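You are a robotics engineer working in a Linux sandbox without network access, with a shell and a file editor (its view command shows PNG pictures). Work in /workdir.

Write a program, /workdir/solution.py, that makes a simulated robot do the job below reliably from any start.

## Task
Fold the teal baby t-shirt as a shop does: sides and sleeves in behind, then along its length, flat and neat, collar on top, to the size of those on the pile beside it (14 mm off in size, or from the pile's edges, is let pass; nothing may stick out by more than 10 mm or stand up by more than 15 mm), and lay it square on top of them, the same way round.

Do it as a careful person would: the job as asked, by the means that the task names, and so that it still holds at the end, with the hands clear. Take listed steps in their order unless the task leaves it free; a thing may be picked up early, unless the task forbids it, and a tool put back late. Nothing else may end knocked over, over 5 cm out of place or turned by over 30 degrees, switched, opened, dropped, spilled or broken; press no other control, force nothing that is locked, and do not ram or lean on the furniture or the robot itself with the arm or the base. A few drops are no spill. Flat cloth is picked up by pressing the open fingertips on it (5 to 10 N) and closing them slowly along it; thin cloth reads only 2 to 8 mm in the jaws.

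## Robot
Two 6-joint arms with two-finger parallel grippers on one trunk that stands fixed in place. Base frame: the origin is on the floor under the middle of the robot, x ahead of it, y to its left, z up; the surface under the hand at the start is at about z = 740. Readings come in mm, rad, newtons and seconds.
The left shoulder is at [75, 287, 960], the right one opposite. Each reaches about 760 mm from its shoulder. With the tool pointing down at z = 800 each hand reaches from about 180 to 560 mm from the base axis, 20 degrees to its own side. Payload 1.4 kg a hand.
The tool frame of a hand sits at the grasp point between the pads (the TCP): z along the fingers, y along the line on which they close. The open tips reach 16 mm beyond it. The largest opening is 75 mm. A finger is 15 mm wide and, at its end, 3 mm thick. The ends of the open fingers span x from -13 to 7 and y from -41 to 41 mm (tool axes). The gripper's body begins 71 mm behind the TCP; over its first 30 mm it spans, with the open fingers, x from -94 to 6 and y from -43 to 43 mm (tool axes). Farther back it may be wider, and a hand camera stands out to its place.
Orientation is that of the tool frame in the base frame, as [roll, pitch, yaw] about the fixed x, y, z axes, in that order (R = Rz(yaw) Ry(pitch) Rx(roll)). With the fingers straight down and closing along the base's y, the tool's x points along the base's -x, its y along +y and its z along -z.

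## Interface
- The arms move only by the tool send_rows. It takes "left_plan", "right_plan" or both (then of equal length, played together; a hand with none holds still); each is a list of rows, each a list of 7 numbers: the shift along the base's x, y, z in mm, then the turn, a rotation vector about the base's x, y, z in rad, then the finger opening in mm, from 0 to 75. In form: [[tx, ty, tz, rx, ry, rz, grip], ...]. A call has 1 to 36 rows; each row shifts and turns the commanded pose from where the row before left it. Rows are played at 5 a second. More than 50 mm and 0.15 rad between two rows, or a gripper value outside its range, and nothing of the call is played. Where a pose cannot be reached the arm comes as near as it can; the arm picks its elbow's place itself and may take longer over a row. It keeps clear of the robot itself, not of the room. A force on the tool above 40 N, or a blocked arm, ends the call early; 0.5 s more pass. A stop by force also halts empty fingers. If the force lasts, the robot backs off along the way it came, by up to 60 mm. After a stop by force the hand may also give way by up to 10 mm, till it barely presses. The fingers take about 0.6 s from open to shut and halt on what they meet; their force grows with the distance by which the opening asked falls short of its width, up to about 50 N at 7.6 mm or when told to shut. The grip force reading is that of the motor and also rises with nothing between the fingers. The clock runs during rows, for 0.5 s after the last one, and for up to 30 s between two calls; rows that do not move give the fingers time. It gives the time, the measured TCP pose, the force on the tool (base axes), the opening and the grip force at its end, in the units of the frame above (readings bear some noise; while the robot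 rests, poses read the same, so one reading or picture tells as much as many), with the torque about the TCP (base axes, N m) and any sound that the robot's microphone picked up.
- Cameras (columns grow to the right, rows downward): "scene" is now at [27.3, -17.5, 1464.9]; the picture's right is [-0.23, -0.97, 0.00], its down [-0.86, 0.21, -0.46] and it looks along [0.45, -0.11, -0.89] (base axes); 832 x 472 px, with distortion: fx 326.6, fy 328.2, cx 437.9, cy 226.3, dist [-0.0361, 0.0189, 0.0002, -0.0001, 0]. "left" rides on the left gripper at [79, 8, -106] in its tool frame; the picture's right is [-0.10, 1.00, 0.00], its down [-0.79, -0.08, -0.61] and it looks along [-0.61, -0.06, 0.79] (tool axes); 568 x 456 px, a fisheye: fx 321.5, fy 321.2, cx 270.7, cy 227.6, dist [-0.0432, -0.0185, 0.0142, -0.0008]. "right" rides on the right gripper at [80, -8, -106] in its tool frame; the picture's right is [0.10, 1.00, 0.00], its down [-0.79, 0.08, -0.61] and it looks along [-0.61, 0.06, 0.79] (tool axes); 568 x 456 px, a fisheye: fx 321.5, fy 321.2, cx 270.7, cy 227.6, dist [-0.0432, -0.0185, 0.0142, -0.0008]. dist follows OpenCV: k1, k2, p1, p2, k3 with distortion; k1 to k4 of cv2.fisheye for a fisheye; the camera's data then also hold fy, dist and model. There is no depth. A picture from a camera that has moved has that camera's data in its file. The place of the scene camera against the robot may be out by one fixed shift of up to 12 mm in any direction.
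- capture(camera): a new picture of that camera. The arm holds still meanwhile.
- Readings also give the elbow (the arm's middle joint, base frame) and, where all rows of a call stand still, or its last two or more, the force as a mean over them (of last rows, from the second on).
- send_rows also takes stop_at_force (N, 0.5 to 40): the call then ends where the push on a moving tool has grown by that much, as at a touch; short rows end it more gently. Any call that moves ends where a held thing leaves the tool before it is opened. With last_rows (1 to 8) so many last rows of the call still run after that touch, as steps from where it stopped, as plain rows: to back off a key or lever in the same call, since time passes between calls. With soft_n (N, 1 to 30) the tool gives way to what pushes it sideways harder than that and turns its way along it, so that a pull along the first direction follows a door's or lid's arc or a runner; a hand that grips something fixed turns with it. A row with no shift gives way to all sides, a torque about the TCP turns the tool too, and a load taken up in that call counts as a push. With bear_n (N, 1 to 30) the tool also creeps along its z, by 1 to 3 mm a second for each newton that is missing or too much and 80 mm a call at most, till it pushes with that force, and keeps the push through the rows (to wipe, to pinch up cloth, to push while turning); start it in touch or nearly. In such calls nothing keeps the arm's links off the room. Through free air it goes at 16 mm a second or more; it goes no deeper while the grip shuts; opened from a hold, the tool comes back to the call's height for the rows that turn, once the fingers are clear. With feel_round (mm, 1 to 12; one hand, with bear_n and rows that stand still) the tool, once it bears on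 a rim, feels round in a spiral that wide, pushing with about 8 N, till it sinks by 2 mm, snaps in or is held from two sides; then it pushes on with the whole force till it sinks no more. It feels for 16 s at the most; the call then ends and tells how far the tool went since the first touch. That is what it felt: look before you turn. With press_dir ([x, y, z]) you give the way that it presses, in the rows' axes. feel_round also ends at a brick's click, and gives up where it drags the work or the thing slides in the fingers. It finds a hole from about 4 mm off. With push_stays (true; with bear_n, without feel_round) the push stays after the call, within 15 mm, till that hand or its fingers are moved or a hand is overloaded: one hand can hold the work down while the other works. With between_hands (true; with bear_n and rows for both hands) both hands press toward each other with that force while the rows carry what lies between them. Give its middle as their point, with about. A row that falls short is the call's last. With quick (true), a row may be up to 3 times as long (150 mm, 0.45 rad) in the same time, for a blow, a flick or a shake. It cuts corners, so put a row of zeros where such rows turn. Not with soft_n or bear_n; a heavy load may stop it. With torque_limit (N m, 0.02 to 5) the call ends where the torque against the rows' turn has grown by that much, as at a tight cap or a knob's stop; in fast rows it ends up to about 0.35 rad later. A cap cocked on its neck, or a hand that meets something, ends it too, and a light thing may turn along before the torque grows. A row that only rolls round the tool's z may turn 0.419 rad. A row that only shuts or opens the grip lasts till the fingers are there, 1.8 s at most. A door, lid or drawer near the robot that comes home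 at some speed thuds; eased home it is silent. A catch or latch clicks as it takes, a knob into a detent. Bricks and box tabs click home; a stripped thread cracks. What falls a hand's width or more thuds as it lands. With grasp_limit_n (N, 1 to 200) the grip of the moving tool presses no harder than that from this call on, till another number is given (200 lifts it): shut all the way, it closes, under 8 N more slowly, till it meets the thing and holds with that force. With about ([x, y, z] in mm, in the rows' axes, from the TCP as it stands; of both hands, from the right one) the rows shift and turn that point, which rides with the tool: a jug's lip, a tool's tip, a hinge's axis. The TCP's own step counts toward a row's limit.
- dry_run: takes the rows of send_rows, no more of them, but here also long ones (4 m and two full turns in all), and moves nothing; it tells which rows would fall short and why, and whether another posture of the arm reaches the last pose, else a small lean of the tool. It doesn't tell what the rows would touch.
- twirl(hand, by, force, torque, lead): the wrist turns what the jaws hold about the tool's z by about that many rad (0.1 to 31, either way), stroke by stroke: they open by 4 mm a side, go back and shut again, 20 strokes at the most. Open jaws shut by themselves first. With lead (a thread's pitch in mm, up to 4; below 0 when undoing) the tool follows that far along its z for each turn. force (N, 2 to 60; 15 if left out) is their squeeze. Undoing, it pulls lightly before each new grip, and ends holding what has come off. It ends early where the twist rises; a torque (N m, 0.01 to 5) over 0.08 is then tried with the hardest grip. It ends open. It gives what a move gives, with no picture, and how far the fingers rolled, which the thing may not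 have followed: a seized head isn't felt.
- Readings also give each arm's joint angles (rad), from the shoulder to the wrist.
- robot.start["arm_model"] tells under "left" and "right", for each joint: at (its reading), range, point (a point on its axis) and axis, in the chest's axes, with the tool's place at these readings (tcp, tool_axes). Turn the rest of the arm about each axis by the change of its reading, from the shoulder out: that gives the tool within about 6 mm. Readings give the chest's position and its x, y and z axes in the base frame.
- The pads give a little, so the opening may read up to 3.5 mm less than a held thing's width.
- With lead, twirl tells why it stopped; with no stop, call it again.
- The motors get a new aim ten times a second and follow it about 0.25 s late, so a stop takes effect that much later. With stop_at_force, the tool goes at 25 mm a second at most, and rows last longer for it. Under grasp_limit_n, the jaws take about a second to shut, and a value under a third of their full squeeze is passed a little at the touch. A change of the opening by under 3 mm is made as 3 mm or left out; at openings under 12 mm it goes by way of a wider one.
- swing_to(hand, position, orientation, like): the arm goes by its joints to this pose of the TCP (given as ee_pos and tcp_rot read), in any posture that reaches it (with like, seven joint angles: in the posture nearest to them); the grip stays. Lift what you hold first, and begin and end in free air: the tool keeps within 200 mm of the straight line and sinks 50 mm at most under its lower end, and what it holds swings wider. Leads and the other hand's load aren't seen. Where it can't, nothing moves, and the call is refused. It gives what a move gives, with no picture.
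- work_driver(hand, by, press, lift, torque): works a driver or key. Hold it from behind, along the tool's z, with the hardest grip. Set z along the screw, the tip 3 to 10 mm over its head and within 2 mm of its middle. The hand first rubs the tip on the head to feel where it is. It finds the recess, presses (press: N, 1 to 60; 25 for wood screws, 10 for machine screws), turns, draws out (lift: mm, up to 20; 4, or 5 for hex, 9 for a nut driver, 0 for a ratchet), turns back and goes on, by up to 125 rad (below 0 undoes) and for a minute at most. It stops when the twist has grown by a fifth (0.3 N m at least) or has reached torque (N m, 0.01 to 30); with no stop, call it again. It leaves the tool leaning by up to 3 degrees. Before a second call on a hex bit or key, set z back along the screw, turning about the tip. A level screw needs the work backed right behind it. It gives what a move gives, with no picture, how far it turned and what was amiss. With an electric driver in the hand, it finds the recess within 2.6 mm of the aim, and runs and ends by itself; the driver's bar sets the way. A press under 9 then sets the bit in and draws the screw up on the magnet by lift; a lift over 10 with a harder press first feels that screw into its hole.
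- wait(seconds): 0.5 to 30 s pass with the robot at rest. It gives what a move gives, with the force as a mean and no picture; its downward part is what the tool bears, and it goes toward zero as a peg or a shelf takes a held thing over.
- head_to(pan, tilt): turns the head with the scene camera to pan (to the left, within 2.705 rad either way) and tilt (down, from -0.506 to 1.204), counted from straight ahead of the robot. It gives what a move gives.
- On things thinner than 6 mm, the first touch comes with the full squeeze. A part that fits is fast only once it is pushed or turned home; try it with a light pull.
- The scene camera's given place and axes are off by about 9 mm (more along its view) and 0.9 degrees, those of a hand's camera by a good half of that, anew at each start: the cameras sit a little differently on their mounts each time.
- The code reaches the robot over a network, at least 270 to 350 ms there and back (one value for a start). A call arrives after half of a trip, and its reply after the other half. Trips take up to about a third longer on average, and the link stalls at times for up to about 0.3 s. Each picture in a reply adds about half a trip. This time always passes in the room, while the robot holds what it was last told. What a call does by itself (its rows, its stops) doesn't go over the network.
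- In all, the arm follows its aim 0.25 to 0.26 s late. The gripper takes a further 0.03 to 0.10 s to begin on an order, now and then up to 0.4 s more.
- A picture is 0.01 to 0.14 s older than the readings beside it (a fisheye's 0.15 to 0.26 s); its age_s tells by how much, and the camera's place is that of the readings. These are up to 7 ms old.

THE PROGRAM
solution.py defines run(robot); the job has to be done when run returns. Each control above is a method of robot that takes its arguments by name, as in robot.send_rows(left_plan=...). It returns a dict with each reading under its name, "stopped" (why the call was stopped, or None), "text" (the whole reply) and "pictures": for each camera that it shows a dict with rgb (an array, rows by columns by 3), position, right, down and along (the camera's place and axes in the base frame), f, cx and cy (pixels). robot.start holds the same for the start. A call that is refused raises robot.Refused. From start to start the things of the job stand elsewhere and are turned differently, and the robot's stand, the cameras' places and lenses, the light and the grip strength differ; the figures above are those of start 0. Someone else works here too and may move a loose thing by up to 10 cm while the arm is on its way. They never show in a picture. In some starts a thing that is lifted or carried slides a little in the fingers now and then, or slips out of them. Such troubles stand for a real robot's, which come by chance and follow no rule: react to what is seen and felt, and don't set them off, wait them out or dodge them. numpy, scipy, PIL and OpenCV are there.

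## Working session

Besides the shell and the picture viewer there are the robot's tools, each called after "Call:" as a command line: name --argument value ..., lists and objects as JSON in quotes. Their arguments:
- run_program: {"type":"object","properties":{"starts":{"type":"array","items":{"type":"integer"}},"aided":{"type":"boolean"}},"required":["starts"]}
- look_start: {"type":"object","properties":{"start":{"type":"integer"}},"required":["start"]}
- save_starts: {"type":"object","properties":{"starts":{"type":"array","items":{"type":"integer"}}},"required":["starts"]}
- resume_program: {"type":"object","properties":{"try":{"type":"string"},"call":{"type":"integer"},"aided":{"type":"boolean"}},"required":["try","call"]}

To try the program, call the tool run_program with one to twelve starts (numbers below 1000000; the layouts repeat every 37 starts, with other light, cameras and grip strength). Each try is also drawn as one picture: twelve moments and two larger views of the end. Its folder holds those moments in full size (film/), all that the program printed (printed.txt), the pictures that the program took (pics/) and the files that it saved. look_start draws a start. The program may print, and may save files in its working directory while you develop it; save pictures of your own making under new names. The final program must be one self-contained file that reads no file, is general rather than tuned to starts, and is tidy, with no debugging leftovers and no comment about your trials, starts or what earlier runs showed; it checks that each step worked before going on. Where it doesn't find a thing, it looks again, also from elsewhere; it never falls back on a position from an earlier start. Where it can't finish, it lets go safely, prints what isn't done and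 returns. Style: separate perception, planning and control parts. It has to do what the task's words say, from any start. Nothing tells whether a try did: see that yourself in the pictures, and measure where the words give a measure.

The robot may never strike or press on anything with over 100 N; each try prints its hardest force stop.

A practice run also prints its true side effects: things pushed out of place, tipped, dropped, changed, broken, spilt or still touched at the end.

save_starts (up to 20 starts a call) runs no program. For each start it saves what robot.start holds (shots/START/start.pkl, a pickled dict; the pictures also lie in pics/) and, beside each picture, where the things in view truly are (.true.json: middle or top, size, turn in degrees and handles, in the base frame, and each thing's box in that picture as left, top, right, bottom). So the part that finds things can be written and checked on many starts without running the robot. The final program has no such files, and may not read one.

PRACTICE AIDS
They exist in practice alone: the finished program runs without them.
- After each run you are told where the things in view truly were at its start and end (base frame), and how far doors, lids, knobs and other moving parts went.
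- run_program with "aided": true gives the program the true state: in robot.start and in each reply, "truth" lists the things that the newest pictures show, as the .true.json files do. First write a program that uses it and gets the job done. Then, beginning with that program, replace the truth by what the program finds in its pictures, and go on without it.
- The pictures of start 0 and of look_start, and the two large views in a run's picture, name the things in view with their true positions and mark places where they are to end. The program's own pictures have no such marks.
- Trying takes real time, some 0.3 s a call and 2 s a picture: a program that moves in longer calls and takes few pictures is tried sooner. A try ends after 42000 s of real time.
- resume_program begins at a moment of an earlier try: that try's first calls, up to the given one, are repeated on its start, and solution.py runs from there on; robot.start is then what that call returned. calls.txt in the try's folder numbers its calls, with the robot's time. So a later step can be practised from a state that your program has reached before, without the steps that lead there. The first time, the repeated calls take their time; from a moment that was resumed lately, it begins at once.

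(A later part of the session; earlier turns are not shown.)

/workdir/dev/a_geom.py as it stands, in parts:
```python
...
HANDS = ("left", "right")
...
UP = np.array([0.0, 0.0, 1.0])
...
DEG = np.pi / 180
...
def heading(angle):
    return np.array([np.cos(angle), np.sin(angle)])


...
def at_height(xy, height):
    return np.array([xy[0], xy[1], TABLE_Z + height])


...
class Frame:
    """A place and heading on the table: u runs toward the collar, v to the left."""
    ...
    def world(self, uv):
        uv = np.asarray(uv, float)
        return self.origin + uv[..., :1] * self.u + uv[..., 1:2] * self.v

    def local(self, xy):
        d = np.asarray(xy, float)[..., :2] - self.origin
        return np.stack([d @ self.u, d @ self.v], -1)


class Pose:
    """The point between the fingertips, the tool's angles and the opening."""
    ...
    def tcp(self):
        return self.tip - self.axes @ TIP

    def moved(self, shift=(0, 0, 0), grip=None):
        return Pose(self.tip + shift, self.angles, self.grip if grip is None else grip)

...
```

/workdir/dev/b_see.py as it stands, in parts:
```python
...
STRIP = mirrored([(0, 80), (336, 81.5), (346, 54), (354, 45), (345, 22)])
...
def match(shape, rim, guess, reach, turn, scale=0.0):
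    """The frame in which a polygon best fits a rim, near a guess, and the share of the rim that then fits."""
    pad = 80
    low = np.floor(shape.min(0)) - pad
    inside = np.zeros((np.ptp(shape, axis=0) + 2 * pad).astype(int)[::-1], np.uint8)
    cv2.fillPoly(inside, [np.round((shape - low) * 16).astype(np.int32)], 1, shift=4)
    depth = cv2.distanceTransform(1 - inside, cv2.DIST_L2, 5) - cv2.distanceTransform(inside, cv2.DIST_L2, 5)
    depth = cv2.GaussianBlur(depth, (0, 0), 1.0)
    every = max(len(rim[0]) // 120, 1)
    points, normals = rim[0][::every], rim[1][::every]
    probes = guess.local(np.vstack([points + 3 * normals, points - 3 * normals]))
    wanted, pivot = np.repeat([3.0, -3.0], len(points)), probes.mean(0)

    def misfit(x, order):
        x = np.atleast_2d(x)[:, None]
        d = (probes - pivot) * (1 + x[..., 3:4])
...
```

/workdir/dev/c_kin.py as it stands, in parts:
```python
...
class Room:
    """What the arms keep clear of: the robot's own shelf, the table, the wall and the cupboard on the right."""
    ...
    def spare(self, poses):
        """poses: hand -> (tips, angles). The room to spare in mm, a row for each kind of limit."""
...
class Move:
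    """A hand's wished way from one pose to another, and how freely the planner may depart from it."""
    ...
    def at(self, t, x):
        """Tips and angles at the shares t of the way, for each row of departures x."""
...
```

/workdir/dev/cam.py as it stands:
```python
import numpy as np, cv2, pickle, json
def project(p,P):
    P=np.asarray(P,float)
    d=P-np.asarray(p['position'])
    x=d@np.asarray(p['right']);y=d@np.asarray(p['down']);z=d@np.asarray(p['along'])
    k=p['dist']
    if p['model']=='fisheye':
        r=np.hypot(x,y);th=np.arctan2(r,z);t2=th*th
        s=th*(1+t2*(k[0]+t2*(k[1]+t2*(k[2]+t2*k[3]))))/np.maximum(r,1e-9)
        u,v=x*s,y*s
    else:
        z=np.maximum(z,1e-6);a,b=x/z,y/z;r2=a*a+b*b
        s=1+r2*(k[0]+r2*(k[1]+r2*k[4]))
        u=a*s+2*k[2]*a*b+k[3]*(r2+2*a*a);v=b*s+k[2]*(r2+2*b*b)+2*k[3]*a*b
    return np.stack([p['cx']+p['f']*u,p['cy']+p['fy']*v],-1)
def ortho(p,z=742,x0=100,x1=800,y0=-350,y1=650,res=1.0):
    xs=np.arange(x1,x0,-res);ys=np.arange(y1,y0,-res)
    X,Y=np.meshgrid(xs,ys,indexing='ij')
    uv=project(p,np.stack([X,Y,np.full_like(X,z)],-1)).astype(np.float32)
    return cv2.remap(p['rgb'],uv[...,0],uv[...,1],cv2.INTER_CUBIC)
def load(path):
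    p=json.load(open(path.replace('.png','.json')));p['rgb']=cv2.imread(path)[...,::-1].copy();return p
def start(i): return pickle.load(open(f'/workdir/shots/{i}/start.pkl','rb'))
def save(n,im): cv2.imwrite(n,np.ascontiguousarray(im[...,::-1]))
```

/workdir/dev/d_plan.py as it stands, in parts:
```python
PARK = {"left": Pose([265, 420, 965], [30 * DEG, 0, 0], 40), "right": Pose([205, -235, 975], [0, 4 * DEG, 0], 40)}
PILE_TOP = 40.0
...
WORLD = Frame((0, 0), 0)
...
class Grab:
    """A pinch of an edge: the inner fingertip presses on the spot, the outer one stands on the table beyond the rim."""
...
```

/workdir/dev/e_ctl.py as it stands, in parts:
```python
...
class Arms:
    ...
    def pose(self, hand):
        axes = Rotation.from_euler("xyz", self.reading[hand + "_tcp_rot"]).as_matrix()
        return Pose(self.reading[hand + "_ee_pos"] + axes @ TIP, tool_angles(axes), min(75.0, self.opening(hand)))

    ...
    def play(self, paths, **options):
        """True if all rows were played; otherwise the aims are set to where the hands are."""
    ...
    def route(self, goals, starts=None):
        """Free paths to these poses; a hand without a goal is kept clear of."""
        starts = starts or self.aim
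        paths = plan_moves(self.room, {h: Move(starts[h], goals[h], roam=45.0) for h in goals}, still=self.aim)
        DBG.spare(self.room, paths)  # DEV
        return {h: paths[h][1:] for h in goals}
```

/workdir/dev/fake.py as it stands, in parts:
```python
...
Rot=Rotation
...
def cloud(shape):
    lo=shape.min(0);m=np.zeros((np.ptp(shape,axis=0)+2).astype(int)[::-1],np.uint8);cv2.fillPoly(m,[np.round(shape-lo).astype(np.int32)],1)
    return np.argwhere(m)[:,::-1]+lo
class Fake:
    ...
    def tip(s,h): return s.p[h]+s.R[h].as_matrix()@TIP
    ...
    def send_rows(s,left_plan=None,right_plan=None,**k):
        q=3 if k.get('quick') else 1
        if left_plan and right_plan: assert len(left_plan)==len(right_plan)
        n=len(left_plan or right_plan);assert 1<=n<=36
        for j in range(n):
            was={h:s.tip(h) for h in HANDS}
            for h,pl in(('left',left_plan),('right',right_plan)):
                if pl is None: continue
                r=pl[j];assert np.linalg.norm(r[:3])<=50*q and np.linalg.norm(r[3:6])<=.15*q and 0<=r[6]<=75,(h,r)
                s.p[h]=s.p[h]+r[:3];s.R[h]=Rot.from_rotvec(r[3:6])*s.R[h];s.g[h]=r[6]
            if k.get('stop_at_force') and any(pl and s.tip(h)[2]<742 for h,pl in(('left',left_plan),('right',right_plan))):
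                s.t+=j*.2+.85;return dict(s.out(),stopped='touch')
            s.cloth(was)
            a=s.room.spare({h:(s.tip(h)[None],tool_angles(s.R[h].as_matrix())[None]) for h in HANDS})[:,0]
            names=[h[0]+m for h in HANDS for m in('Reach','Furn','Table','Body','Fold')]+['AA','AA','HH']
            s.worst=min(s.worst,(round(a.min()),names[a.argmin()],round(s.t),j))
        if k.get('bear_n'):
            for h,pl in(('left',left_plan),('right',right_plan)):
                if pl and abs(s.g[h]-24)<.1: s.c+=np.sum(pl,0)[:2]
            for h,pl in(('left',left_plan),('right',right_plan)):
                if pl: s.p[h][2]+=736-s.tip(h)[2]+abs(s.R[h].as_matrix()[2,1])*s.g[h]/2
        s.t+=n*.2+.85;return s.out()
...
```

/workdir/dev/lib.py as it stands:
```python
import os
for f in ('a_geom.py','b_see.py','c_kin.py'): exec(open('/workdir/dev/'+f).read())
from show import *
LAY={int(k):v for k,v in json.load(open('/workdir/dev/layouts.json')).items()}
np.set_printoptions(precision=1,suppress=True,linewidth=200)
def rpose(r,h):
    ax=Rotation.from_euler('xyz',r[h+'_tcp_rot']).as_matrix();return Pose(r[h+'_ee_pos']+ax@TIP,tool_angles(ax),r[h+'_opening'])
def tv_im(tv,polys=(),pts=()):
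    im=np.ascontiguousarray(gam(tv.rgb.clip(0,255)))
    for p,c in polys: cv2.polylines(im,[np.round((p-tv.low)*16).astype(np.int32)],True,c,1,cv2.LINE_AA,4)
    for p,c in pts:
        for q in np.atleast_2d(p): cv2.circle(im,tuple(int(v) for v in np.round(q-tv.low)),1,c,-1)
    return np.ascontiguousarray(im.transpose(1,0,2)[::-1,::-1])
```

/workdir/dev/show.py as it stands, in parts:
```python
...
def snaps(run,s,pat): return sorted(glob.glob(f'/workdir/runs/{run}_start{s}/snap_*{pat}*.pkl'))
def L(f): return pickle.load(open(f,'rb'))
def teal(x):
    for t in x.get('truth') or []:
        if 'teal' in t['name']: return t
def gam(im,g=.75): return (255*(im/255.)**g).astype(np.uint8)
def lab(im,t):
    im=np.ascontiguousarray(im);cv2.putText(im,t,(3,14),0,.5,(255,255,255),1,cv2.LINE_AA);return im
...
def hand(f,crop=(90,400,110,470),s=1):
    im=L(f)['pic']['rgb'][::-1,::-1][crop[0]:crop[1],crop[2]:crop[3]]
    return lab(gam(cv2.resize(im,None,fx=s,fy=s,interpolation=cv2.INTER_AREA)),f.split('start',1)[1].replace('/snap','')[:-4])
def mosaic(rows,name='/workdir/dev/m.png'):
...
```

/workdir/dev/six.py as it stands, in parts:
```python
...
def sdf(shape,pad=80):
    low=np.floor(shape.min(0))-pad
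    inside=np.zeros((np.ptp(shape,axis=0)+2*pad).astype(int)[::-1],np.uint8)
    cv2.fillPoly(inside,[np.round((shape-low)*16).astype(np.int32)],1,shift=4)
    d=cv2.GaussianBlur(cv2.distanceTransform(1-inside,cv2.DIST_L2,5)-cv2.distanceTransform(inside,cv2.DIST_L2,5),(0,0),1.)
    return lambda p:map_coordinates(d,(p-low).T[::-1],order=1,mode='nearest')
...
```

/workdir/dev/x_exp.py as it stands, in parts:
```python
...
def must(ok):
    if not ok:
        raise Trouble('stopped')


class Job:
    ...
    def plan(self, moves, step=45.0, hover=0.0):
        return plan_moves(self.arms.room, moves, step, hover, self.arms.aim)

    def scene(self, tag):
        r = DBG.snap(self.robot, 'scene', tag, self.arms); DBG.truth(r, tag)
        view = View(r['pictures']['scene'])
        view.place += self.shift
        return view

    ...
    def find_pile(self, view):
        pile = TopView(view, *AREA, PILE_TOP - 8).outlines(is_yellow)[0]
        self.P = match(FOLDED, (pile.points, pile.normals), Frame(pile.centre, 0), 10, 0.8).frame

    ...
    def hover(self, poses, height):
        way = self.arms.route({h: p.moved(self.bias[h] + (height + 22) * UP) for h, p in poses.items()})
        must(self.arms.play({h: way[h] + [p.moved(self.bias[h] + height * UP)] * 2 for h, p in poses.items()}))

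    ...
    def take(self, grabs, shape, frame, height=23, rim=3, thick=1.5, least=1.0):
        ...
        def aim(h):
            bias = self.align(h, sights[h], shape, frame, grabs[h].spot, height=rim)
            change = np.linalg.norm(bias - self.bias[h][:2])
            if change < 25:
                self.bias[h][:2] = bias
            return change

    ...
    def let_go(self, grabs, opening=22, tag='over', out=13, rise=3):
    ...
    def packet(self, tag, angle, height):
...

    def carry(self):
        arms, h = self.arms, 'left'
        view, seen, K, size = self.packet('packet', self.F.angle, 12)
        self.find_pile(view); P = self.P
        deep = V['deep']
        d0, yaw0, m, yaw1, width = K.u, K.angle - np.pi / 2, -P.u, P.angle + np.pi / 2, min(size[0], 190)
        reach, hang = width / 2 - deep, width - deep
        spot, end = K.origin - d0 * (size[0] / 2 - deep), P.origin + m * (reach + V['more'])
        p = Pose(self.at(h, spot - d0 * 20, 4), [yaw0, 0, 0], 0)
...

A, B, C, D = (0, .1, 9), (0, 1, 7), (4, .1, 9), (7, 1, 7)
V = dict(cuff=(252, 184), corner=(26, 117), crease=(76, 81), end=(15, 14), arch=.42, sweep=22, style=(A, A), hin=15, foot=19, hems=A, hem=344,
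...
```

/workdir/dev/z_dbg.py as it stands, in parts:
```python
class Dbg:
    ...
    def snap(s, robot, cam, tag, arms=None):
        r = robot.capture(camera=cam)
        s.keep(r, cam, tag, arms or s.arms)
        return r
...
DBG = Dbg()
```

```bash
cd /workdir/dev; sed -i 's/depth = cv2.GaussianBlur(depth, (0, 0), 1.0)/depth = cv2.GaussianBlur(depth.astype(float), (0, 0), 1.0)/' b_see.py; sed -i 's/,(0,0),1.)$/,(0,0),1.).astype(float)/' six.py; python3 six.py
```

```text
start0/02_first_left read z 33 ang [ 9. -2.  0.] true z 24.3 dang [ 4.4 -1.6] sd 2.9 [0.5 1.4] tip [218.6 146.7] old [-0.5 -1.4] sh 0.88 n91 op 40.0
start0/03_hover_left read z 28 ang [18. -1. -7.] true z 22.9 dang [ 5.9 -1.5] sd 1.6 [0.8 1.3] tip [247.  192.5] old [1.3 2.5] sh 0.88 n89 op 24.0
start0/04_hover_right read z 25 ang [22.  1. -0.] true z 23.1 dang [0.3 0.4] sd 8.8 [2.9 3.1] tip [ 17.1 124.6] old [-0.4  1.4] sh 0.96 n73 op 31.0
start0/05_shut_left read z -1 ang [19. -1. -9.] true z 5.3 dang [ 0.4 -2. ] sd 2.2 [0.8 1.3] tip [250.6 189.3] old [-3.3  3.6] sh 0.87 n75 op 2.2
start0/06_shut_right read z 5 ang [22.  1.  1.] true z -78.8 dang [ 22.7 -13. ] sd 5.3 [18.5  1. ] tip [114.  153.9] old [-93.2 -15.6] sh 0.98 n85 op 2.2
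start1/02_first_left read z 32 ang [ 10. -10.   0.] true z 23.0 dang [4.3 2.1] sd 4.6 [1.  2.2] tip [210.3 148.1] old [0.2 0.7] sh 0.94 n77 op 40.0
start1/04_hover_left read z 27 ang [23.  2.  0.] true z 23.8 dang [3.2 2.1] sd 2.2 [1.1 1.8] tip [236.9 191. ] old [1.  0.5] sh 0.87 n79 op 23.0
start1/05_hover_right read z 23 ang [36. 10.  0.] true z 17.7 dang [-1.8  2.7] sd 14.2 [3.4 3.3] tip [ 13.2 139.1] old [-2.1 -0.5] sh 1.00 n52 op 33.9
start1/06_shut_left read z 2 ang [24.  2. -2.] true z 18.7 dang [-3.3  3.9] sd 4.4 [0.9 2.5] tip [234.3 180. ] old [1.1 3.8] sh 0.78 n68 op 1.8
start1/07_shut_right read z 3 ang [37. 11. -1.] true z 1.0 dang [ 1.1 -1. ] sd 6.3 [2.6 1.7] tip [ 24.9 126.8] old [-1.7  1.9] sh 0.96 n57 op 1.9
start11/02_first_left read z 30 ang [  6. -10.   0.] true z 21.6 dang [4.  0.5] sd 10.6 [0.4 3.9] tip [195.  131.7] old [-0.3  0.2] sh 1.00 n67 op 40.1
start11/04_hover_left read z 26 ang [16.  0.  0.] true z 16.8 dang [ 6.7 -0.9] sd 1.9 [1.1 1.9] tip [247.5 187.4] old [-1.2  1.9] sh 0.81 n80 op 25.8
start11/05_hover_right read z 25 ang [10. -3.  0.] true z 24.6 dang [1. 1.] sd 8.0 [3.3 3.9] tip [ 22.  135.3] old [0.5 2. ] sh 1.00 n59 op 27.9
start11/06_shut_left read z 1 ang [16. -0.  0.] true z 3.5 dang [3.2 0.7] sd 2.9 [0.7 1.7] tip [239.4 180.8] old [-0.6  2.1] sh 0.84 n67 op 1.9
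start11/07_shut_right read z 6 ang [ 9. -3.  1.] true z 3.6 dang [0.1 0.5] sd 10.1 [3.9 4. ] tip [ 24.1 133.6] old [-0.8  1.8] sh 0.88 n41 op 1.5
start12/02_first_left read z 33 ang [ 15. -10.   0.] true z 19.8 dang [ 0.7 -0.6] sd 4.5 [1.2 1.9] tip [199.9 154.1] old [-4.6 -1. ] sh 0.91 n67 op 39.9
start12/03_hover_left read z 25 ang [24.  0. -0.] true z 10.1 dang [2.8 0. ] sd 1.6 [1.3 1.6] tip [252.2 196.6] old [-2.2 -0.1] sh 0.83 n81 op 26.0
start12/04_hover_right read z 27 ang [24. 13.  0.] true z -9.5 dang [ 4.9 -5.1] sd 10.6 [0.8 2.9] tip [ 44.4 136.6] old [-27.5 -12.3] sh 0.95 n93 op 29.0
start12/05_shut_left read z 1 ang [24. -0. -0.] true z -5.9 dang [-1.5 -0.2] sd 2.2 [1.  1.4] tip [253.6 189.4] old [-3.5  0.3] sh 0.86 n71 op 2.1
start12/06_shut_right read z 9 ang [24. 12.  0.] true z 6.6 dang [ -6.2 -22.6] sd 8.5 [2.  3.8] tip [ 22.3 134.2] old [ 1.1 -0.8] sh 0.98 n46 op 1.9
start14/02_first_left read z 31 ang [ 16. -10.   0.] true z 28.5 dang [-0.6  0.9] sd 5.8 [1.1 2.1] tip [191.8 152.5] old [-0.1 -0. ] sh 0.96 n70 op 40.1
start14/04_hover_left read z 26 ang [26. -3. -7.] true z 19.3 dang [2.6 1.4] sd 2.0 [1.2 1.6] tip [240.6 187.6] old [-1.1  1.1] sh 0.85 n81 op 23.9
start14/05_hover_right read z 28 ang [30.  1.  0.] true z 27.7 dang [-3.9  0.2] sd 7.9 [5.8 5.1] tip [ 22.6 112.6] old [-1.  -0.1] sh 0.99 n76 op 30.0
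start14/06_shut_left read z 2 ang [ 27.  -4. -10.] true z 6.0 dang [-1.7  1.6] sd 2.3 [1.  1.4] tip [239.7 188.7] old [-2.7  0.7] sh 0.93 n76 op 5.3
start14/07_shut_right read z 5 ang [30.  1.  1.] true z -108.1 dang [-0.5  0. ] sd 13.1 [3.8 4. ] tip [ 64.7 173.8] old [-40.7 -32.7] sh 1.00 n72 op 1.9
start2/02_first_left read z 32 ang [ 12. -10.  -0.] true z 28.2 dang [ 0.3 -0.3] sd 4.6 [0.8 2. ] tip [200.5 151.4] old [-0.2 -0.1] sh 0.95 n74 op 40.0
start23/02_first_left read z 34 ang [ 7. 12. -0.] true z 23.7 dang [4.8 0. ] sd 2.1 [0.5 1. ] tip [221.4 167.6] old [-3.4 -0.2] sh 0.93 n90 op 40.0
start23/03_hover_left read z 25 ang [13. 19. -4.] true z 16.4 dang [ 5.9 -0.6] sd 1.1 [0.5 0.9] tip [256.8 198.3] old [-5.5  1.8] sh 0.86 n93 op 26.0
start23/04_hover_right read z 26 ang [24. 29.  0.] true z 24.6 dang [0.2 0.2] sd 7.4 [2.4 2.5] tip [ 16.5 127.6] old [1.1 1.2] sh 1.00 n51 op 33.0
start23/05_shut_left read z -1 ang [13. 20. -4.] true z 7.1 dang [4.6 1.3] sd 1.7 [0.3 1. ] tip [252.2 187.9] old [9.  5.1] sh 0.68 n76 op 2.0
start23/06_shut_right read z 5 ang [25. 32.  1.] true z -52.2 dang [-2.1  1.1] sd 12.1 [3.9 7.5] tip [ 94.4 195.3] old [-74.3 -81.3] sh 1.00 n46 op 2.2
start24/02_first_left read z 33 ang [ 6. -2. -0.] true z 25.7 dang [ 4.5 -0.9] sd 3.1 [0.3 1.2] tip [206.7 137.8] old [ 1.  -0.8] sh 0.91 n94 op 40.0
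start3/02_first_left read z 33 ang [  8. -10.   0.] true z 21.4 dang [5.7 0.6] sd 3.3 [0.9 1.9] tip [218.1 160.2] old [-0.3  1.4] sh 0.91 n77 op 40.0
start3/03_hover_left read z 26 ang [17. -3. -4.] true z 17.8 dang [5.6 0.6] sd 1.7 [1.  1.6] tip [247.2 194.7] old [-1.   3.1] sh 0.88 n85 op 25.9
start3/04_hover_right read z 27 ang [ 4. -3. -0.] true z -109.0 dang [  0.2 -33.3] sd 3.4 [3.2 4.6] tip [73.9 81.1] old [-50.3  40.6] sh 1.00 n98 op 25.9
start3/05_shut_left read z 2 ang [17. -4. -4.] true z 2.8 dang [1.3 0.6] sd 2.4 [0.8 1.6] tip [248.7 187.3] old [-4.1  3. ] sh 0.85 n73 op 3.5
start3/06_shut_right read z 8 ang [ 4. -4.  1.] true z 6.4 dang [0.  0.1] sd 8.5 [3.8 4. ] tip [ 23.2 131.9] old [0.1 2.8] sh 0.93 n44 op 2.4
start30/02_first_left read z 32 ang [ 6. 10. -0.] true z 26.3 dang [ 5.2 -0.9] sd 1.9 [0.3 0.9] tip [219.8 159.6] old [1.5 0.1] sh 0.89 n95 op 40.0
start6/02_first_left read z 33 ang [ 10. -10.   0.] true z 21.8 dang [6.4 2.7] sd 4.3 [0.9 1.7] tip [206.7 148.5] old [0.4 1.6] sh 0.91 n75 op 40.0
start9/02_first_left read z 31 ang [ 14. -10.   0.] true z 20.5 dang [6.3 0.6] sd 3.2 [0.8 1.8] tip [221.3 154.7] old [0.2 0.1] sh 0.91 n80 op 39.9
start9/04_hover_left read z 27 ang [ 28. -12.   1.] true z 21.8 dang [8.  0.8] sd 2.2 [2.2 2.8] tip [250.5 200. ] old [3. 3.] sh 0.77 n74 op 25.1
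start9/05_hover_right read z 26 ang [45.  4.  0.] true z 25.6 dang [1.  0.1] sd 7.9 [3.4 3.6] tip [  6.4 132.1] old [0.9 2. ] sh 1.00 n45 op 36.9
start9/06_shut_left read z 4 ang [ 28. -13.   0.] true z 7.8 dang [3.5 2. ] sd 2.2 [1.9 2.2] tip [253.  187.8] old [0.2 0.7] sh 0.94 n65 op 1.5
start9/07_shut_right read z 6 ang [45.  4.  0.] true z -2.9 dang [ 2.  -3.6] sd 3.2 [1.2 0.6] tip [ 26.5 124.9] old [-6.6 -3.2] sh 0.90 n70 op 1.9
```

```bash
cd /workdir/dev; grep -n "capture" ../runs/012_start12/calls.txt | sed -n '18,32p' | tr '\n' ';'; echo; python3 - <<'E'
s=open('x_exp.py').read()
a=s.index('    def carry(self):');b=s.index('A, B, C, D =')
open('j_job.py','w').write(s[:a])
E
cat > x_res.py <<'E'
    def watch(self, target, azimuth, dist=330, height=90):
        h = 'right'
        p = Pose(at_height(np.array(target) - dist * heading(azimuth), height), [azimuth, 32 * DEG, 0], 75)
        must(self.arms.play(self.arms.route({h: p})))

    def look(self, tag):
        self.scene(tag); DBG.snap(self.robot, 'right', tag, self.arms)

    def bring(self, flip):
        arms, h = self.arms, 'left'
        view, seen, K, size = self.packet('packet', self.F.angle, 12)
        self.find_pile(view); P = self.P
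        deep, width = V['deep'], min(size[1], 175)
        d0 = K.v if flip else -K.v
        spot, end = K.origin - d0 * (size[1] / 2 - deep), P.origin + P.v * (width / 2 - deep + V['more'])
        p = Pose(self.at(h, spot - d0 * 20, 4), [K.angle, 0, 0], 0)
        first = self.plan({h: Move(p, p.moved([0, 0, 50]), (.05, .3, 0), (.05, .3, 0))})[h][0].angles
        grab = Grab(spot, d0, first, seen.points, V['pack'])
        self.watch(P.origin - 120 * P.v, 72 * DEG, 400)
        self.take({h: grab}, seen.points, WORLD, 40, 10, 4, 2.0)
        p, H = arms.aim[h], V['high']
        e = self.at(h, end, PILE_TOP)
        out, back = np.append(K.v, 0), np.append(-P.v, 0)
        way = [p.tip + out * a + b * UP for a, b in (((0, 0), (4, 22), (35, .65 * H), (80, .92 * H), (130, H)) if flip else ((0, 0), (2, 20), (25, 60), (50, H)))]
        way += [e + back * a + b * UP for a, b in ((150, V['cruise']), (40, V['cruise']), (16, 30), (0, 12))]
        move = Move(p, Pose(way[-1], [P.angle + first[0] - K.angle, 0, -V['tilt'] * DEG], 0), (0, 0, 0), (.04, .2, .3), way=way)
        path = self.plan({h: move}, 20)[h][1:]; DBG.spare(arms.room, {h: path})
        n = len(path)
        for k, (a, b) in enumerate(((0, n // 4), (n // 4, n // 2), (n // 2, 3 * n // 4), (3 * n // 4, n))):
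            must(arms.play({h: path[a:b]}))
            self.look('way%d' % k)
        grab.sense = 1
        self.let_go({h: grab}, 36, out=deep - 4)
        DBG.snap(self.robot, 'right', 'end')
        view, seen, K, size = self.packet('end', P.angle, PILE_TOP + 12)
        DBG.p('RESULT', P.local(K.origin), (K.angle - P.angle) / DEG, size)


PARK['left'] = Pose([230, 180, 985], [-20 * DEG, 0, 0], 40)
V = dict(deep=30, more=4, pack=(0, .1, 12), high=90, cruise=48, tilt=36)


def run(robot):
    job = Job(robot)
    job.shift = np.array([7.9, 0.1, 4.1]); job.arms.room = Room(683, -201); job.bias['left'] = np.array([-3, -1, 1.]); job.F = Frame((0, 0), 12 * DEG)
    try:
        job.bring(True)
    except Exception as e:
        import traceback
        DBG.p(traceback.format_exc()); print('failed', repr(e))
E
./mk.sh a_geom.py b_see.py c_kin.py d_plan.py e_ctl.py z_dbg.py j_job.py x_res.py; grep -n "packet" -B3 ../runs/012_start12/log.txt | cut -c1-150 | head -8; sed -n '55,75p' ../runs/012_start12/calls.txt | tr '\n' ';'
```

```text
37:37 68.0 s capture;38:38 68.5 s capture;40:40 74.1 s capture;42:42 79.8 s capture;43:43 80.4 s capture;49:49 92.8 s capture;50:50 93.4 s capture;54:54 101.6 s capture;56:56 104.1 s capture;58:58 108.5 s capture;59:59 109.0 s capture;60:60 109.6 s capture;62:62 116.0 s capture;64:64 120.8 s capture;67:67 129.6 s capture;
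built
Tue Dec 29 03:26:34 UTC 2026
95-   TRUE hemheld {'centre': [452, 56, 754], 'top_z': 782, 'own_corners': [[530, 50, 779], [516, 103, 767], [475, 24, 754], [457, 99, 748]], 'lies_op
96-   TRUE pile [349.0, 367.0, 770.0] -68.0
97- t115.7 w1395 n26 |l tip [260 424 964] err [-4.9 3.7 -1.1] r[-1 0 -0] F [-4 -2 -3] op 39.7 |r tip [ 217 -230 978] err [11.8 5  3.4] r[-3 -1 1] F [-
98:   TRUE packet {'centre': [452, 56, 752], 'top_z': 776, 'own_corners': [[547, 54, 743], [524, 102, 747], [474, 24, 755], [457, 100, 749]], 'lies_op
99-   TRUE pile [349.0, 367.0, 770.0] -68.0
100:packet [464.4  56.3] 14.6 [176.  158.2]
--
125- t166.1 w1903 n9 |l tip [267 418 964] err [ 2.4 -1.9 -0.6] r[ 0 -1 0] F [-2 -1 0] op 39.5 |r tip [ 218 -230 978] err [12.6 4.8 3.2] r[-3 -1 1] F [
55 103.8 s send_rows;56 104.1 s capture;57 108.2 s send_rows;58 108.5 s capture;59 109.0 s capture;60 109.6 s capture;61 115.7 s send_rows;62 116.0 s capture;63 120.5 s send_rows;64 120.8 s capture;65 122.2 s send_rows;66 129.3 s send_rows;67 129.6 s capture;68 131.3 s send_rows;69 135.3 s send_rows;70 138.5 s send_rows;71 138.8 s capture;72 141.9 s send_rows;73 142.2 s capture;74 142.7 s capture;75 150.0 s send_rows;
```

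```bash
cd /workdir/dev; sed -i "/^PARK\['left'\] =/d" x_res.py; sed -i "s/^    job = Job(robot)$/    job = Job(robot); job.arms.aim = {h: PARK[h].moved() for h in HANDS}/" x_res.py; ./mk.sh a_geom.py b_see.py c_kin.py d_plan.py e_ctl.py z_dbg.py j_job.py x_res.py
cat > fres.py <<'E'
"""smoke test of a resumed program on the stand-in: fres.py START x y angle [strip]"""
from fake import *
i=sys.argv[1];os.makedirs('/tmp/fk/r',exist_ok=True);os.chdir('/tmp/fk/r');os.system('rm -f snap*')
g={};exec(compile(open('/workdir/solution.py').read(),'/workdir/solution.py','exec'),g);f=Fake(int(i))
F=Frame([float(sys.argv[2]),float(sys.argv[3])],float(sys.argv[4])*DEG)
f.c=F.world(cloud(STRIP if len(sys.argv)>5 else np.array([(-88,-79),(88,-79),(88,79),(-88,79)],float)));f.folds=2 if len(sys.argv)>5 else 3
for h in HANDS: p=g['PARK'][h];f.p[h]=p.tcp.copy();f.R[h]=Rot.from_matrix(p.axes);f.g[h]=40
f.start.update({k:v for k,v in f.out().items() if k!='pictures'});g['run'](f);print('worst',f.worst,'t',f.t);os.system('grep -v TRUE log.txt | cut -c1-170')
E
python3 fres.py 12 457 56 14.6
```

```text
built
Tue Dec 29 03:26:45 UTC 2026
packet [461.6  55.8] 14.5 [177.9 158.4]
 t3.7 w1 n13 |r tip [ 280 -123 830] err [ 0 -0 0] r[ 0 0 -0] F [0 0 0] op 75.0 
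   route spare -2 lReach 14/15
 t7.7 w1 n17 |l tip [476 -14 781] err [0 0 0] r[ 0 0 -0] F [0 0 0] op 41.0 
   offset left [ 0.  -0.4]
   align left [-17.   -3.2] turn 0.1 share 100 scale 98 z 1.0
 t9.6 w1 n4 |l tip [462 -16 754] err [0 0 0] r[ 0 0 -0] F [0 0 0] op 41.0 
 t12.0 w1 n21 stop_at_force |l tip [462 -16 742] err [ 0 0 17] r[ 0 0 -0] F [0 0 0] op 41.0 touch
   align left [-13.   -2.6] turn 0.1 share 100 scale 99 z -2.0
 t13.7 w1 n5 |l tip [466 -16 742] err [ 0 -0 -1] r[-0 -0 -0] F [0 0 0] op 41.0 
 t16.9 w1 n13 bear_n,press_dir |l tip [462  0 742] err [ 0 -0 0] r[-0 -0 -0] F [0 0 0] op 3.5 
PINCH left 0 True 3.5 yaw 15 lean 11 open 41.0
 t19.6 w1 n8 |l tip [446 64 811] err [ 0 -0 0] r[-0 -0 -0] F [0 0 0] op 3.5 
 t22.6 w1 n8 |l tip [410 188 826] err [0 0 0] r[-0 -0 -0] F [0 0 0] op 3.5 
 t25.6 w1 n8 |l tip [366 314 826] err [0 0 0] r[-0 -0 -0] F [0 0 0] op 3.5 
 t28.9 w2 n9 |l tip [326 415 790] err [0 0 0] r[-0 -0 -0] F [0 0 0] op 3.5 
 t33.1 w2 n12 |l tip [265 420 965] err [0 0 0] r[-0 0 0] F [0 0 0] op 40.0 
packet [364.  369.2] 21.8 [179.8 161.8]
RESULT [ 5.4 -1.6] -0.1 [179.8 161.8]
worst (-2, 'lReach', 4, 13) t 33.94999999999998
```

Call:
resume_program --try "012_start12" --call 61 --aided true

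```text
start 12: the program ran to its end; ended at 154 s after 26 calls; force stops 0; side effects: none; picture: runs/014_start12/film.png
truly, at the start (base frame, mm): teal baby t-shirt middle [466.0, 46.0, 742.0], its own corners (two of the hem, then the upper outer ends) [[294.0, -102.0, 742.0], [274.0, 167.0, 745.0], [537.0, 261.0, 743.0], [569.0, -156.0, 743.0]], the middle of its top edge [626.0, 58.0, 742.0], 100% lying open; folded yellow baby t-shirt middle [349.0, 367.0, 770.0], turned -68.0 degrees; folded white baby t-shirt middle [345.0, 374.0, 750.0], turned -70.0 degrees; larder left door middle [348.0, -425.0, 998.0], turned to 0.0 degrees (shut 0.0, open 98.0)
truly, at the end (base frame, mm): teal baby t-shirt middle [330.0, 335.0, 786.0], its own corners (two of the hem, then the upper outer ends) [[408.0, 384.0, 790.0], [422.0, 310.0, 772.0], [339.0, 363.0, 797.0], [350.0, 303.0, 779.0]], the middle of its top edge [410.0, 351.0, 789.0], 26% lying open; folded yellow baby t-shirt middle [345.0, 391.0, 770.0], turned -77.0 degrees; folded white baby t-shirt middle [343.0, 379.0, 750.0], turned -72.0 degrees; larder left door middle [348.0, -425.0, 998.0], turned to 0.0 degrees (shut 0.0, open 98.0)
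truly, parts that move: larder left door turns from 0 (shut) to 98 (open) degrees: 0 at the start, 0 to 0 on the way, 0 at the end
```

```bash
cd /workdir/dev; cat >> show.py <<'E'
def near(f,c=None,r=80,size=256):
    x=L(f);t=teal(x);c=np.array(c if c is not None else t['centre'],float);px=project(x['pic'],c[None])[0].astype(int)
    im=np.pad(x['pic']['rgb'],((r,r),(r,r),(0,0)))[px[1]:px[1]+2*r,px[0]:px[0]+2*r]
    if 'scene' not in f: im=im[::-1,::-1]
    return lab(gam(cv2.resize(im,(size,size),interpolation=cv2.INTER_CUBIC)),f.split('start',1)[1].replace('/snap','')[:-4]+(' %d'%t['top_z'] if t else ''))
E
cat > t.py <<'E'
from lib import *
run=sys.argv[1]
fs=[f for f in snaps(run,12,'scene') if 'packet' not in f];gs=snaps(run,12,'right')
cs=[teal(L(f))['centre'] for f in fs]
mosaic([[near(f,r=85,size=290) for f in fs],[near(g,c,100,290) for g,c in zip(gs,cs)],[hand(f,(60,400,80,480),.72) for f in snaps(run,12,'left')]])
E
python3 t.py 014; grep -vE "TRUE pile|offset" ../runs/014_start12/log.txt | cut -c1-200
```

```text
   TRUE packet {'centre': [452, 56, 752], 'top_z': 776, 'own_corners': [[547, 54, 743], [524, 102, 747], [474, 24, 755], [457, 100, 749]], 'lies_open': 0.28, 'neck': [536, 67, 742]}
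packet [464.4  56.3] 14.6 [176.1 158.2]
 t119.9 w1002 n13 |r tip [ 280 -120 837] err [11.9 5.9 6.8] r[ 0 -3 -1] F [-2 0 2] op 74.8 
   route spare -1 lReach 13/14
 t123.7 w1008 n16 |l tip [474 -8 781] err [-5.1 3.8 0.4] r[-1 1 -0] F [ 2 -1 3] op 39.7 
   align left [ 5.6 -5.3] turn 2.8 share 83 scale 96 z 1.0
 t125.8 w1018 n4 |l tip [482 -13 756] err [-5.1 3.8 1.5] r[-1 1 0] F [ 4 -2 2] op 39.7 
 t127.3 w1037 n21 stop_at_force |l tip [483 -14 754] err [-5  2.8 28.6] r[-1 1 0] F [-5 3 1] op 39.7 stopped in row 3 (left hand): the force on the tool changed by as much as was asked; the commanded 
      ["stopped in row 3 (left hand): the force on the tool changed by as much as was asked; the commanded pose now lies on the row's line, as far along as the tool got"]
 t129.7 w1068 n21 stop_at_force |l tip [482 -14 751] err [-5.3 2.1 25.7] r[-1 1 0] F [ 8 -6 2] op 39.5 stopped in row 8 (left hand): the force on the tool changed by as much as was asked; the commande
      ["stopped in row 8 (left hand): the force on the tool changed by as much as was asked; the commanded pose now lies on the row's line, as far along as the tool got"]
   align left [-2.4 -6.2] turn 2.4 share 88 scale 96 z 6.7
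 t131.6 w1091 n5 |l tip [481 -16 752] err [1.4 0.8 0.1] r[ 0 -0 0] F [ 6 -5 1] op 39.7 
 t134.9 w1143 n13 bear_n,press_dir |l tip [479 -5 748] err [ 3.7 -2.5 -2.4] r[-0 -1 0] F [ 6 -4 10] op 6.3 
PINCH left 0 True 6.3 yaw 15 lean 12 open 38.0
 t137.7 w1196 n8 |l tip [459 63 815] err [ 0.4 1.5 -2.5] r[1 0 0] F [ 7 -4 0] op 6.1 
   TRUE way0 {'centre': [446, 74, 769], 'top_z': 826, 'own_corners': [[537, 72, 774], [523, 98, 747], [462, 59, 780], [456, 101, 749]], 'lies_open': 0.18, 'neck': [534, 66, 751]}
 t141.0 w1253 n8 |l tip [418 184 829] err [ 0.8 0.2 -3.3] r[ 1 -0 0] F [ 6 -1 -1] op 6.1 
   TRUE way1 {'centre': [416, 155, 782], 'top_z': 857, 'own_corners': [[489, 209, 780], [500, 149, 755], [421, 170, 798], [438, 147, 749]], 'lies_open': 0.15, 'neck': [495, 167, 772]}
 t144.2 w1309 n8 |l tip [367 308 831] err [ 2.6 1 -1.6] r[ 1 -1 0] F [-2 -0 1] op 5.9 
   TRUE way2 {'centre': [371, 257, 785], 'top_z': 864, 'own_corners': [[443, 308, 787], [455, 256, 754], [373, 285, 794], [386, 246, 750]], 'lies_open': 0.21, 'neck': [441, 288, 769]}
 t147.7 w1414 n9 |l tip [324 408 796] err [ 2.1 0.4 -0 ] r[ 0 -0 1] F [-4 -4 2] op 6.1 
   TRUE way3 {'centre': [330, 336, 787], 'top_z': 835, 'own_corners': [[408, 385, 791], [422, 312, 775], [338, 365, 796], [350, 304, 780]], 'lies_open': 0.25, 'neck': [408, 355, 789]}
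 t152.5 w1491 n12 |l tip [266 422 964] err [ 0.5 1.6 -1.3] r[ 0 -1 -0] F [3 2 0] op 40.3 
   TRUE end {'centre': [330, 335, 786], 'top_z': 830, 'own_corners': [[408, 384, 790], [422, 310, 772], [339, 363, 797], [350, 303, 779]], 'lies_open': 0.26, 'neck': [410, 351, 789]}
packet [328.2 334. ] 9.4 [173.1 166.4]
RESULT [-27.5 -21.6] -13.6 [173.1 166.4]
```

View /workdir/dev/m.png

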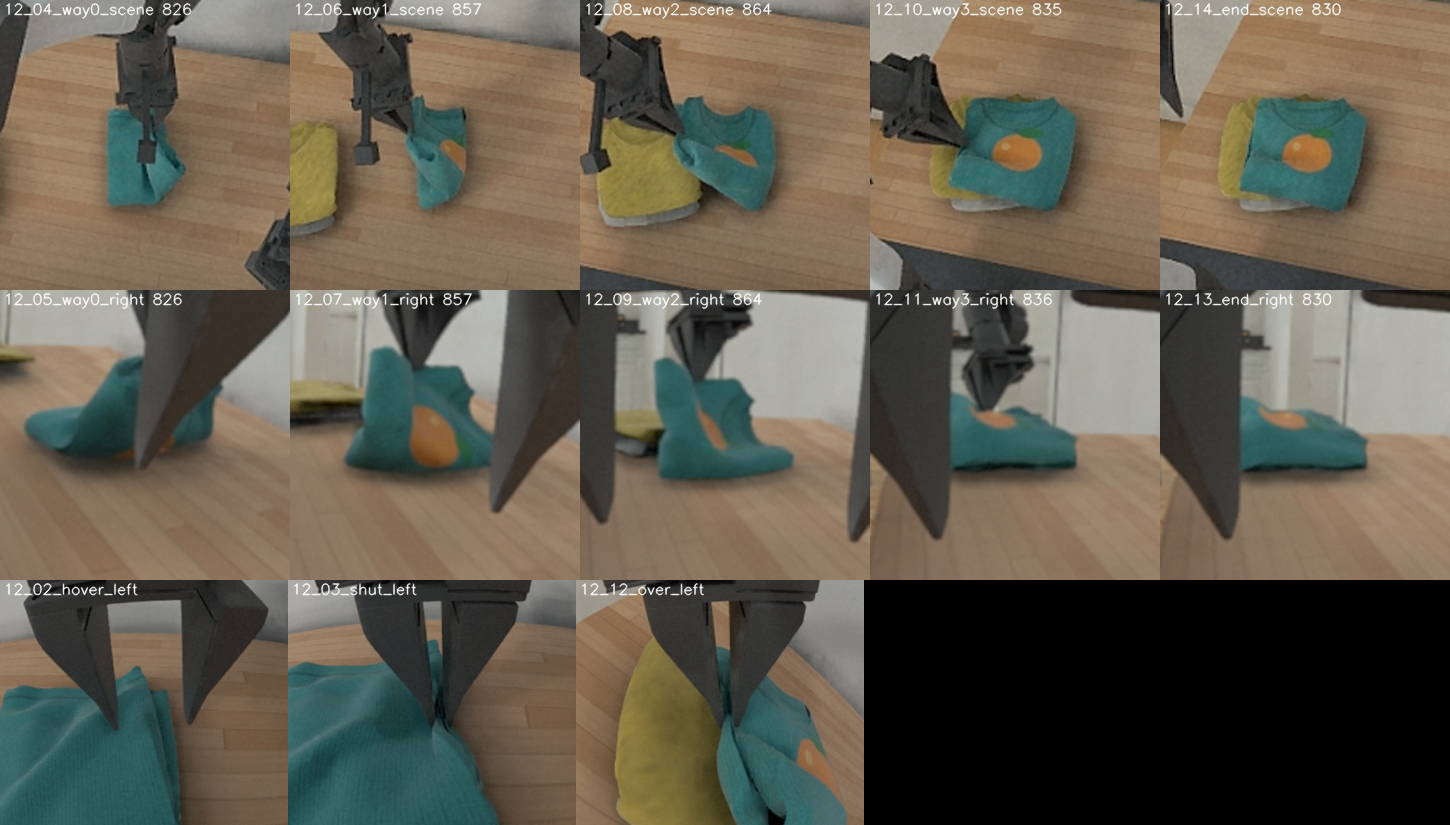

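```bash
cd /workdir/dev; cat > x_res.py <<'E'
    def watch(self, target, azimuth, dist=330, height=90):
        h = 'right'
        p = Pose(at_height(np.array(target) - dist * heading(azimuth), height), [azimuth, 32 * DEG, 0], 75)
        must(self.arms.play(self.arms.route({h: p})))

    def look(self, tag):
        self.scene(tag); DBG.snap(self.robot, 'right', tag, self.arms)

    def shove(self, K, goal):
        arms, h = self.arms, 'left'
        start = Pose(self.at(h, K.origin, 6), [K.angle, 0, 0], 56)
        end = Pose(self.at(h, goal.origin, 6), [goal.angle, 0, 0], 56)
        path = self.plan({h: Move(start, end, (0, .3, 0), (0, .3, 0))}, 12, 40)[h]
        way = arms.route({h: path[0].moved(50 * UP)})[h]
        must(arms.play({h: way + [path[0].moved(z * UP) for z in (30, 15, 5)]}))
        must(arms.play({h: path[:1] * 5 + path[1:] + path[-1:]}, bear_n=4, press_dir=[0, 0, -1]))
        arms.aim[h].tip[2] = arms.pose(h).tip[2] - 5
        DBG.snap(self.robot, h, 'shoved')
        up = arms.aim[h].moved([0, 0, 45])
        must(arms.play({h: [up] + arms.route({h: PARK[h]}, {h: up})[h]}))

    def bring(self):
        arms, h = self.arms, 'left'
        view, seen, K, size = self.packet('packet', self.F.angle, 12)
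        self.find_pile(view); P = self.P
        goal = Frame(P.world([0, -(82 + V['gap'] + size[1] / 2)]), P.angle)
        self.shove(K, goal)
        view, seen, K, size = self.packet('staged', goal.angle, 12)
        DBG.p('STAGED', goal.local(K.origin), (K.angle - goal.angle) / DEG)
        deep, width = V['deep'], min(size[1], 175)
        spot = K.world([V['u'], deep - size[1] / 2])
        p = Pose(self.at(h, spot - K.v * 20, 4), [K.angle, 0, 0], 0)
        first = self.plan({h: Move(p, p.moved([0, 0, 50]), (.05, .3, 0), (.05, .3, 0))})[h][0].angles
        grab = Grab(spot, K.v, first, seen.points, V['pack'])
        self.watch(P.origin - 60 * P.v, 66 * DEG, 390)
        self.take({h: grab}, seen.points, WORLD, 40, 10, 4, 2.0)
        p, L = arms.aim[h], width - deep + 12
        way = [p.tip + np.append(K.v * a, b) for a, b in ((0, 0), (4, 22), (35, 70), (80, 105))]
        way += [self.at(h, P.world([V['u'], -82 + a]), PILE_TOP + b) for a, b in ((-15, 88), (50, 92), (85, 78), (L - 25, 45), (L - 8, 26), (L, 14))]
        move = Move(p, Pose(way[-1], [P.angle + first[0] - K.angle, 0, -V['tilt'] * DEG], 0), (0, 0, 0), (.04, .2, .3), way=way)
        path = self.plan({h: move}, 16)[h][1:]; DBG.spare(arms.room, {h: path})
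        cuts = [int(len(path) * k) for k in (0, .45, .62, .75, .87, 1)]
        for k, (a, b) in enumerate(zip(cuts, cuts[1:])):
            must(arms.play({h: path[a:b]}))
            self.look('way%d' % k)
        grab.sense = 1
        self.let_go({h: grab}, 36, out=deep - 4)
        DBG.snap(self.robot, 'right', 'end')
        view, seen, K, size = self.packet('end', P.angle, PILE_TOP + 12)
        DBG.p('RESULT', P.local(K.origin), (K.angle - P.angle) / DEG, size)
        self.hover({h: Pose(self.at(h, P.origin - [50, 0], 0), [P.angle * .5, 10 * DEG, 0], 75)}, 120)
        DBG.snap(self.robot, h, 'top')


V = dict(deep=34, u=-25, pack=(0, .1, 12), gap=25, tilt=45)


def run(robot):
    job = Job(robot); job.arms.aim = {h: PARK[h].moved() for h in HANDS}
    job.shift = np.array([7.9, 0.1, 4.1]); job.arms.room = Room(683, -201); job.bias['left'] = np.array([-3, -1, 1.]); job.F = Frame((0, 0), 12 * DEG)
    try:
        job.bring()
    except Exception as e:
        import traceback
        DBG.p(traceback.format_exc()); print('failed', repr(e))
E
./mk.sh a_geom.py b_see.py c_kin.py d_plan.py e_ctl.py z_dbg.py j_job.py x_res.py; sed -i 's/abs(s.g\[h\]-24)<.1/min(abs(s.g[h]-24),abs(s.g[h]-56))<.1/' fake.py; python3 fres.py 12 457 56 14.6; grep "TRUE pile" ../runs/014_start12/log.txt
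```

```text
built
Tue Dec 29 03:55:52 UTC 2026
packet [461.6  55.8] 14.5 [177.9 158.4]
 t4.2 w1 n16 |l tip [459 55 752] err [0 0 0] r[-0 -0 -0] F [0 0 0] op 56.0 
 t9.1 w1 n21 bear_n,press_dir |l tip [425 195 742] err [ 0 0 -5] r[-0 -0 -0] F [0 0 0] op 56.0 
 t12.3 w1 n11 |l tip [265 420 964] err [ 0 0 -1] r[-0 0 -0] F [0 0 0] op 40.0 
packet [428.4 194.5] 14.7 [177.3 159.4]
STAGED [-0.2 -1.5] -7.2
 t15.8 w1 n12 |r tip [222 -43 830] err [0 0 0] r[-0 -0 0] F [0 0 0] op 75.0 
 t19.1 w1 n13 |l tip [419 120 780] err [ 0 0 -1] r[ 0 0 -0] F [0 0 0] op 45.0 
   offset left [ 0.  -0.4]
   align left [-10.2  -0.5] turn -0.3 share 100 scale 104 z 1.0
 t20.9 w1 n4 |l tip [412 120 753] err [ 0 0 -1] r[ 0 0 -0] F [0 0 0] op 45.0 
 t23.1 w1 n21 stop_at_force |l tip [412 120 742] err [ 0 0 17] r[ 0 0 -0] F [0 0 0] op 45.0 touch
   align left [-9.  -0.6] turn -0.0 share 100 scale 104 z -2.0
 t26.6 w1 n14 bear_n,press_dir |l tip [408 138 742] err [ 0 -0 0] r[-0 0 -0] F [0 0 0] op 3.5 
PINCH left 0 True 3.5 yaw 15 lean 0 open 45.0
 t30.2 w1 n13 |l tip [378 236 851] err [0 0 0] r[-0 -0 0] F [0 0 0] op 3.5 
 t32.9 w1 n6 |l tip [348 306 868] err [0 0 0] r[-0 -0 -0] F [0 0 0] op 3.5 
 t35.3 w2 n5 |l tip [326 359 857] err [0 0 0] r[-0 -0 0] F [0 0 0] op 3.5 
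 t37.6 w2 n4 |l tip [316 384 827] err [0 0 0] r[-0 -0 -0] F [0 0 0] op 3.5 
 t40.0 w2 n5 |l tip [306 410 792] err [0 0 0] r[-0 -0 -0] F [0 0 0] op 3.5 
 t44.5 w2 n13 |l tip [265 420 965] err [0 0 0] r[-0 -0 -0] F [0 0 0] op 40.0 
packet [362.1 374.4] 22.1 [179.  161.7]
RESULT [5.5 4. ] 0.1 [179.  161.7]
 t47.3 w3 n7 |l tip [290 367 856] err [0 0 0] r[-0 -0 -0] F [0 0 0] op 75.0 
worst (7, 'rFurn', 0, 0) t 47.74999999999997
   TRUE pile [349.0, 367.0, 770.0] -68.0
   TRUE pile [349.0, 367.0, 770.0] -68.0
   TRUE pile [349.0, 367.0, 770.0] -68.0
   TRUE pile [349.0, 367.0, 770.0] -68.0
   TRUE pile [345.0, 391.0, 770.0] -77.0
   TRUE pile [345.0, 391.0, 770.0] -77.0
```

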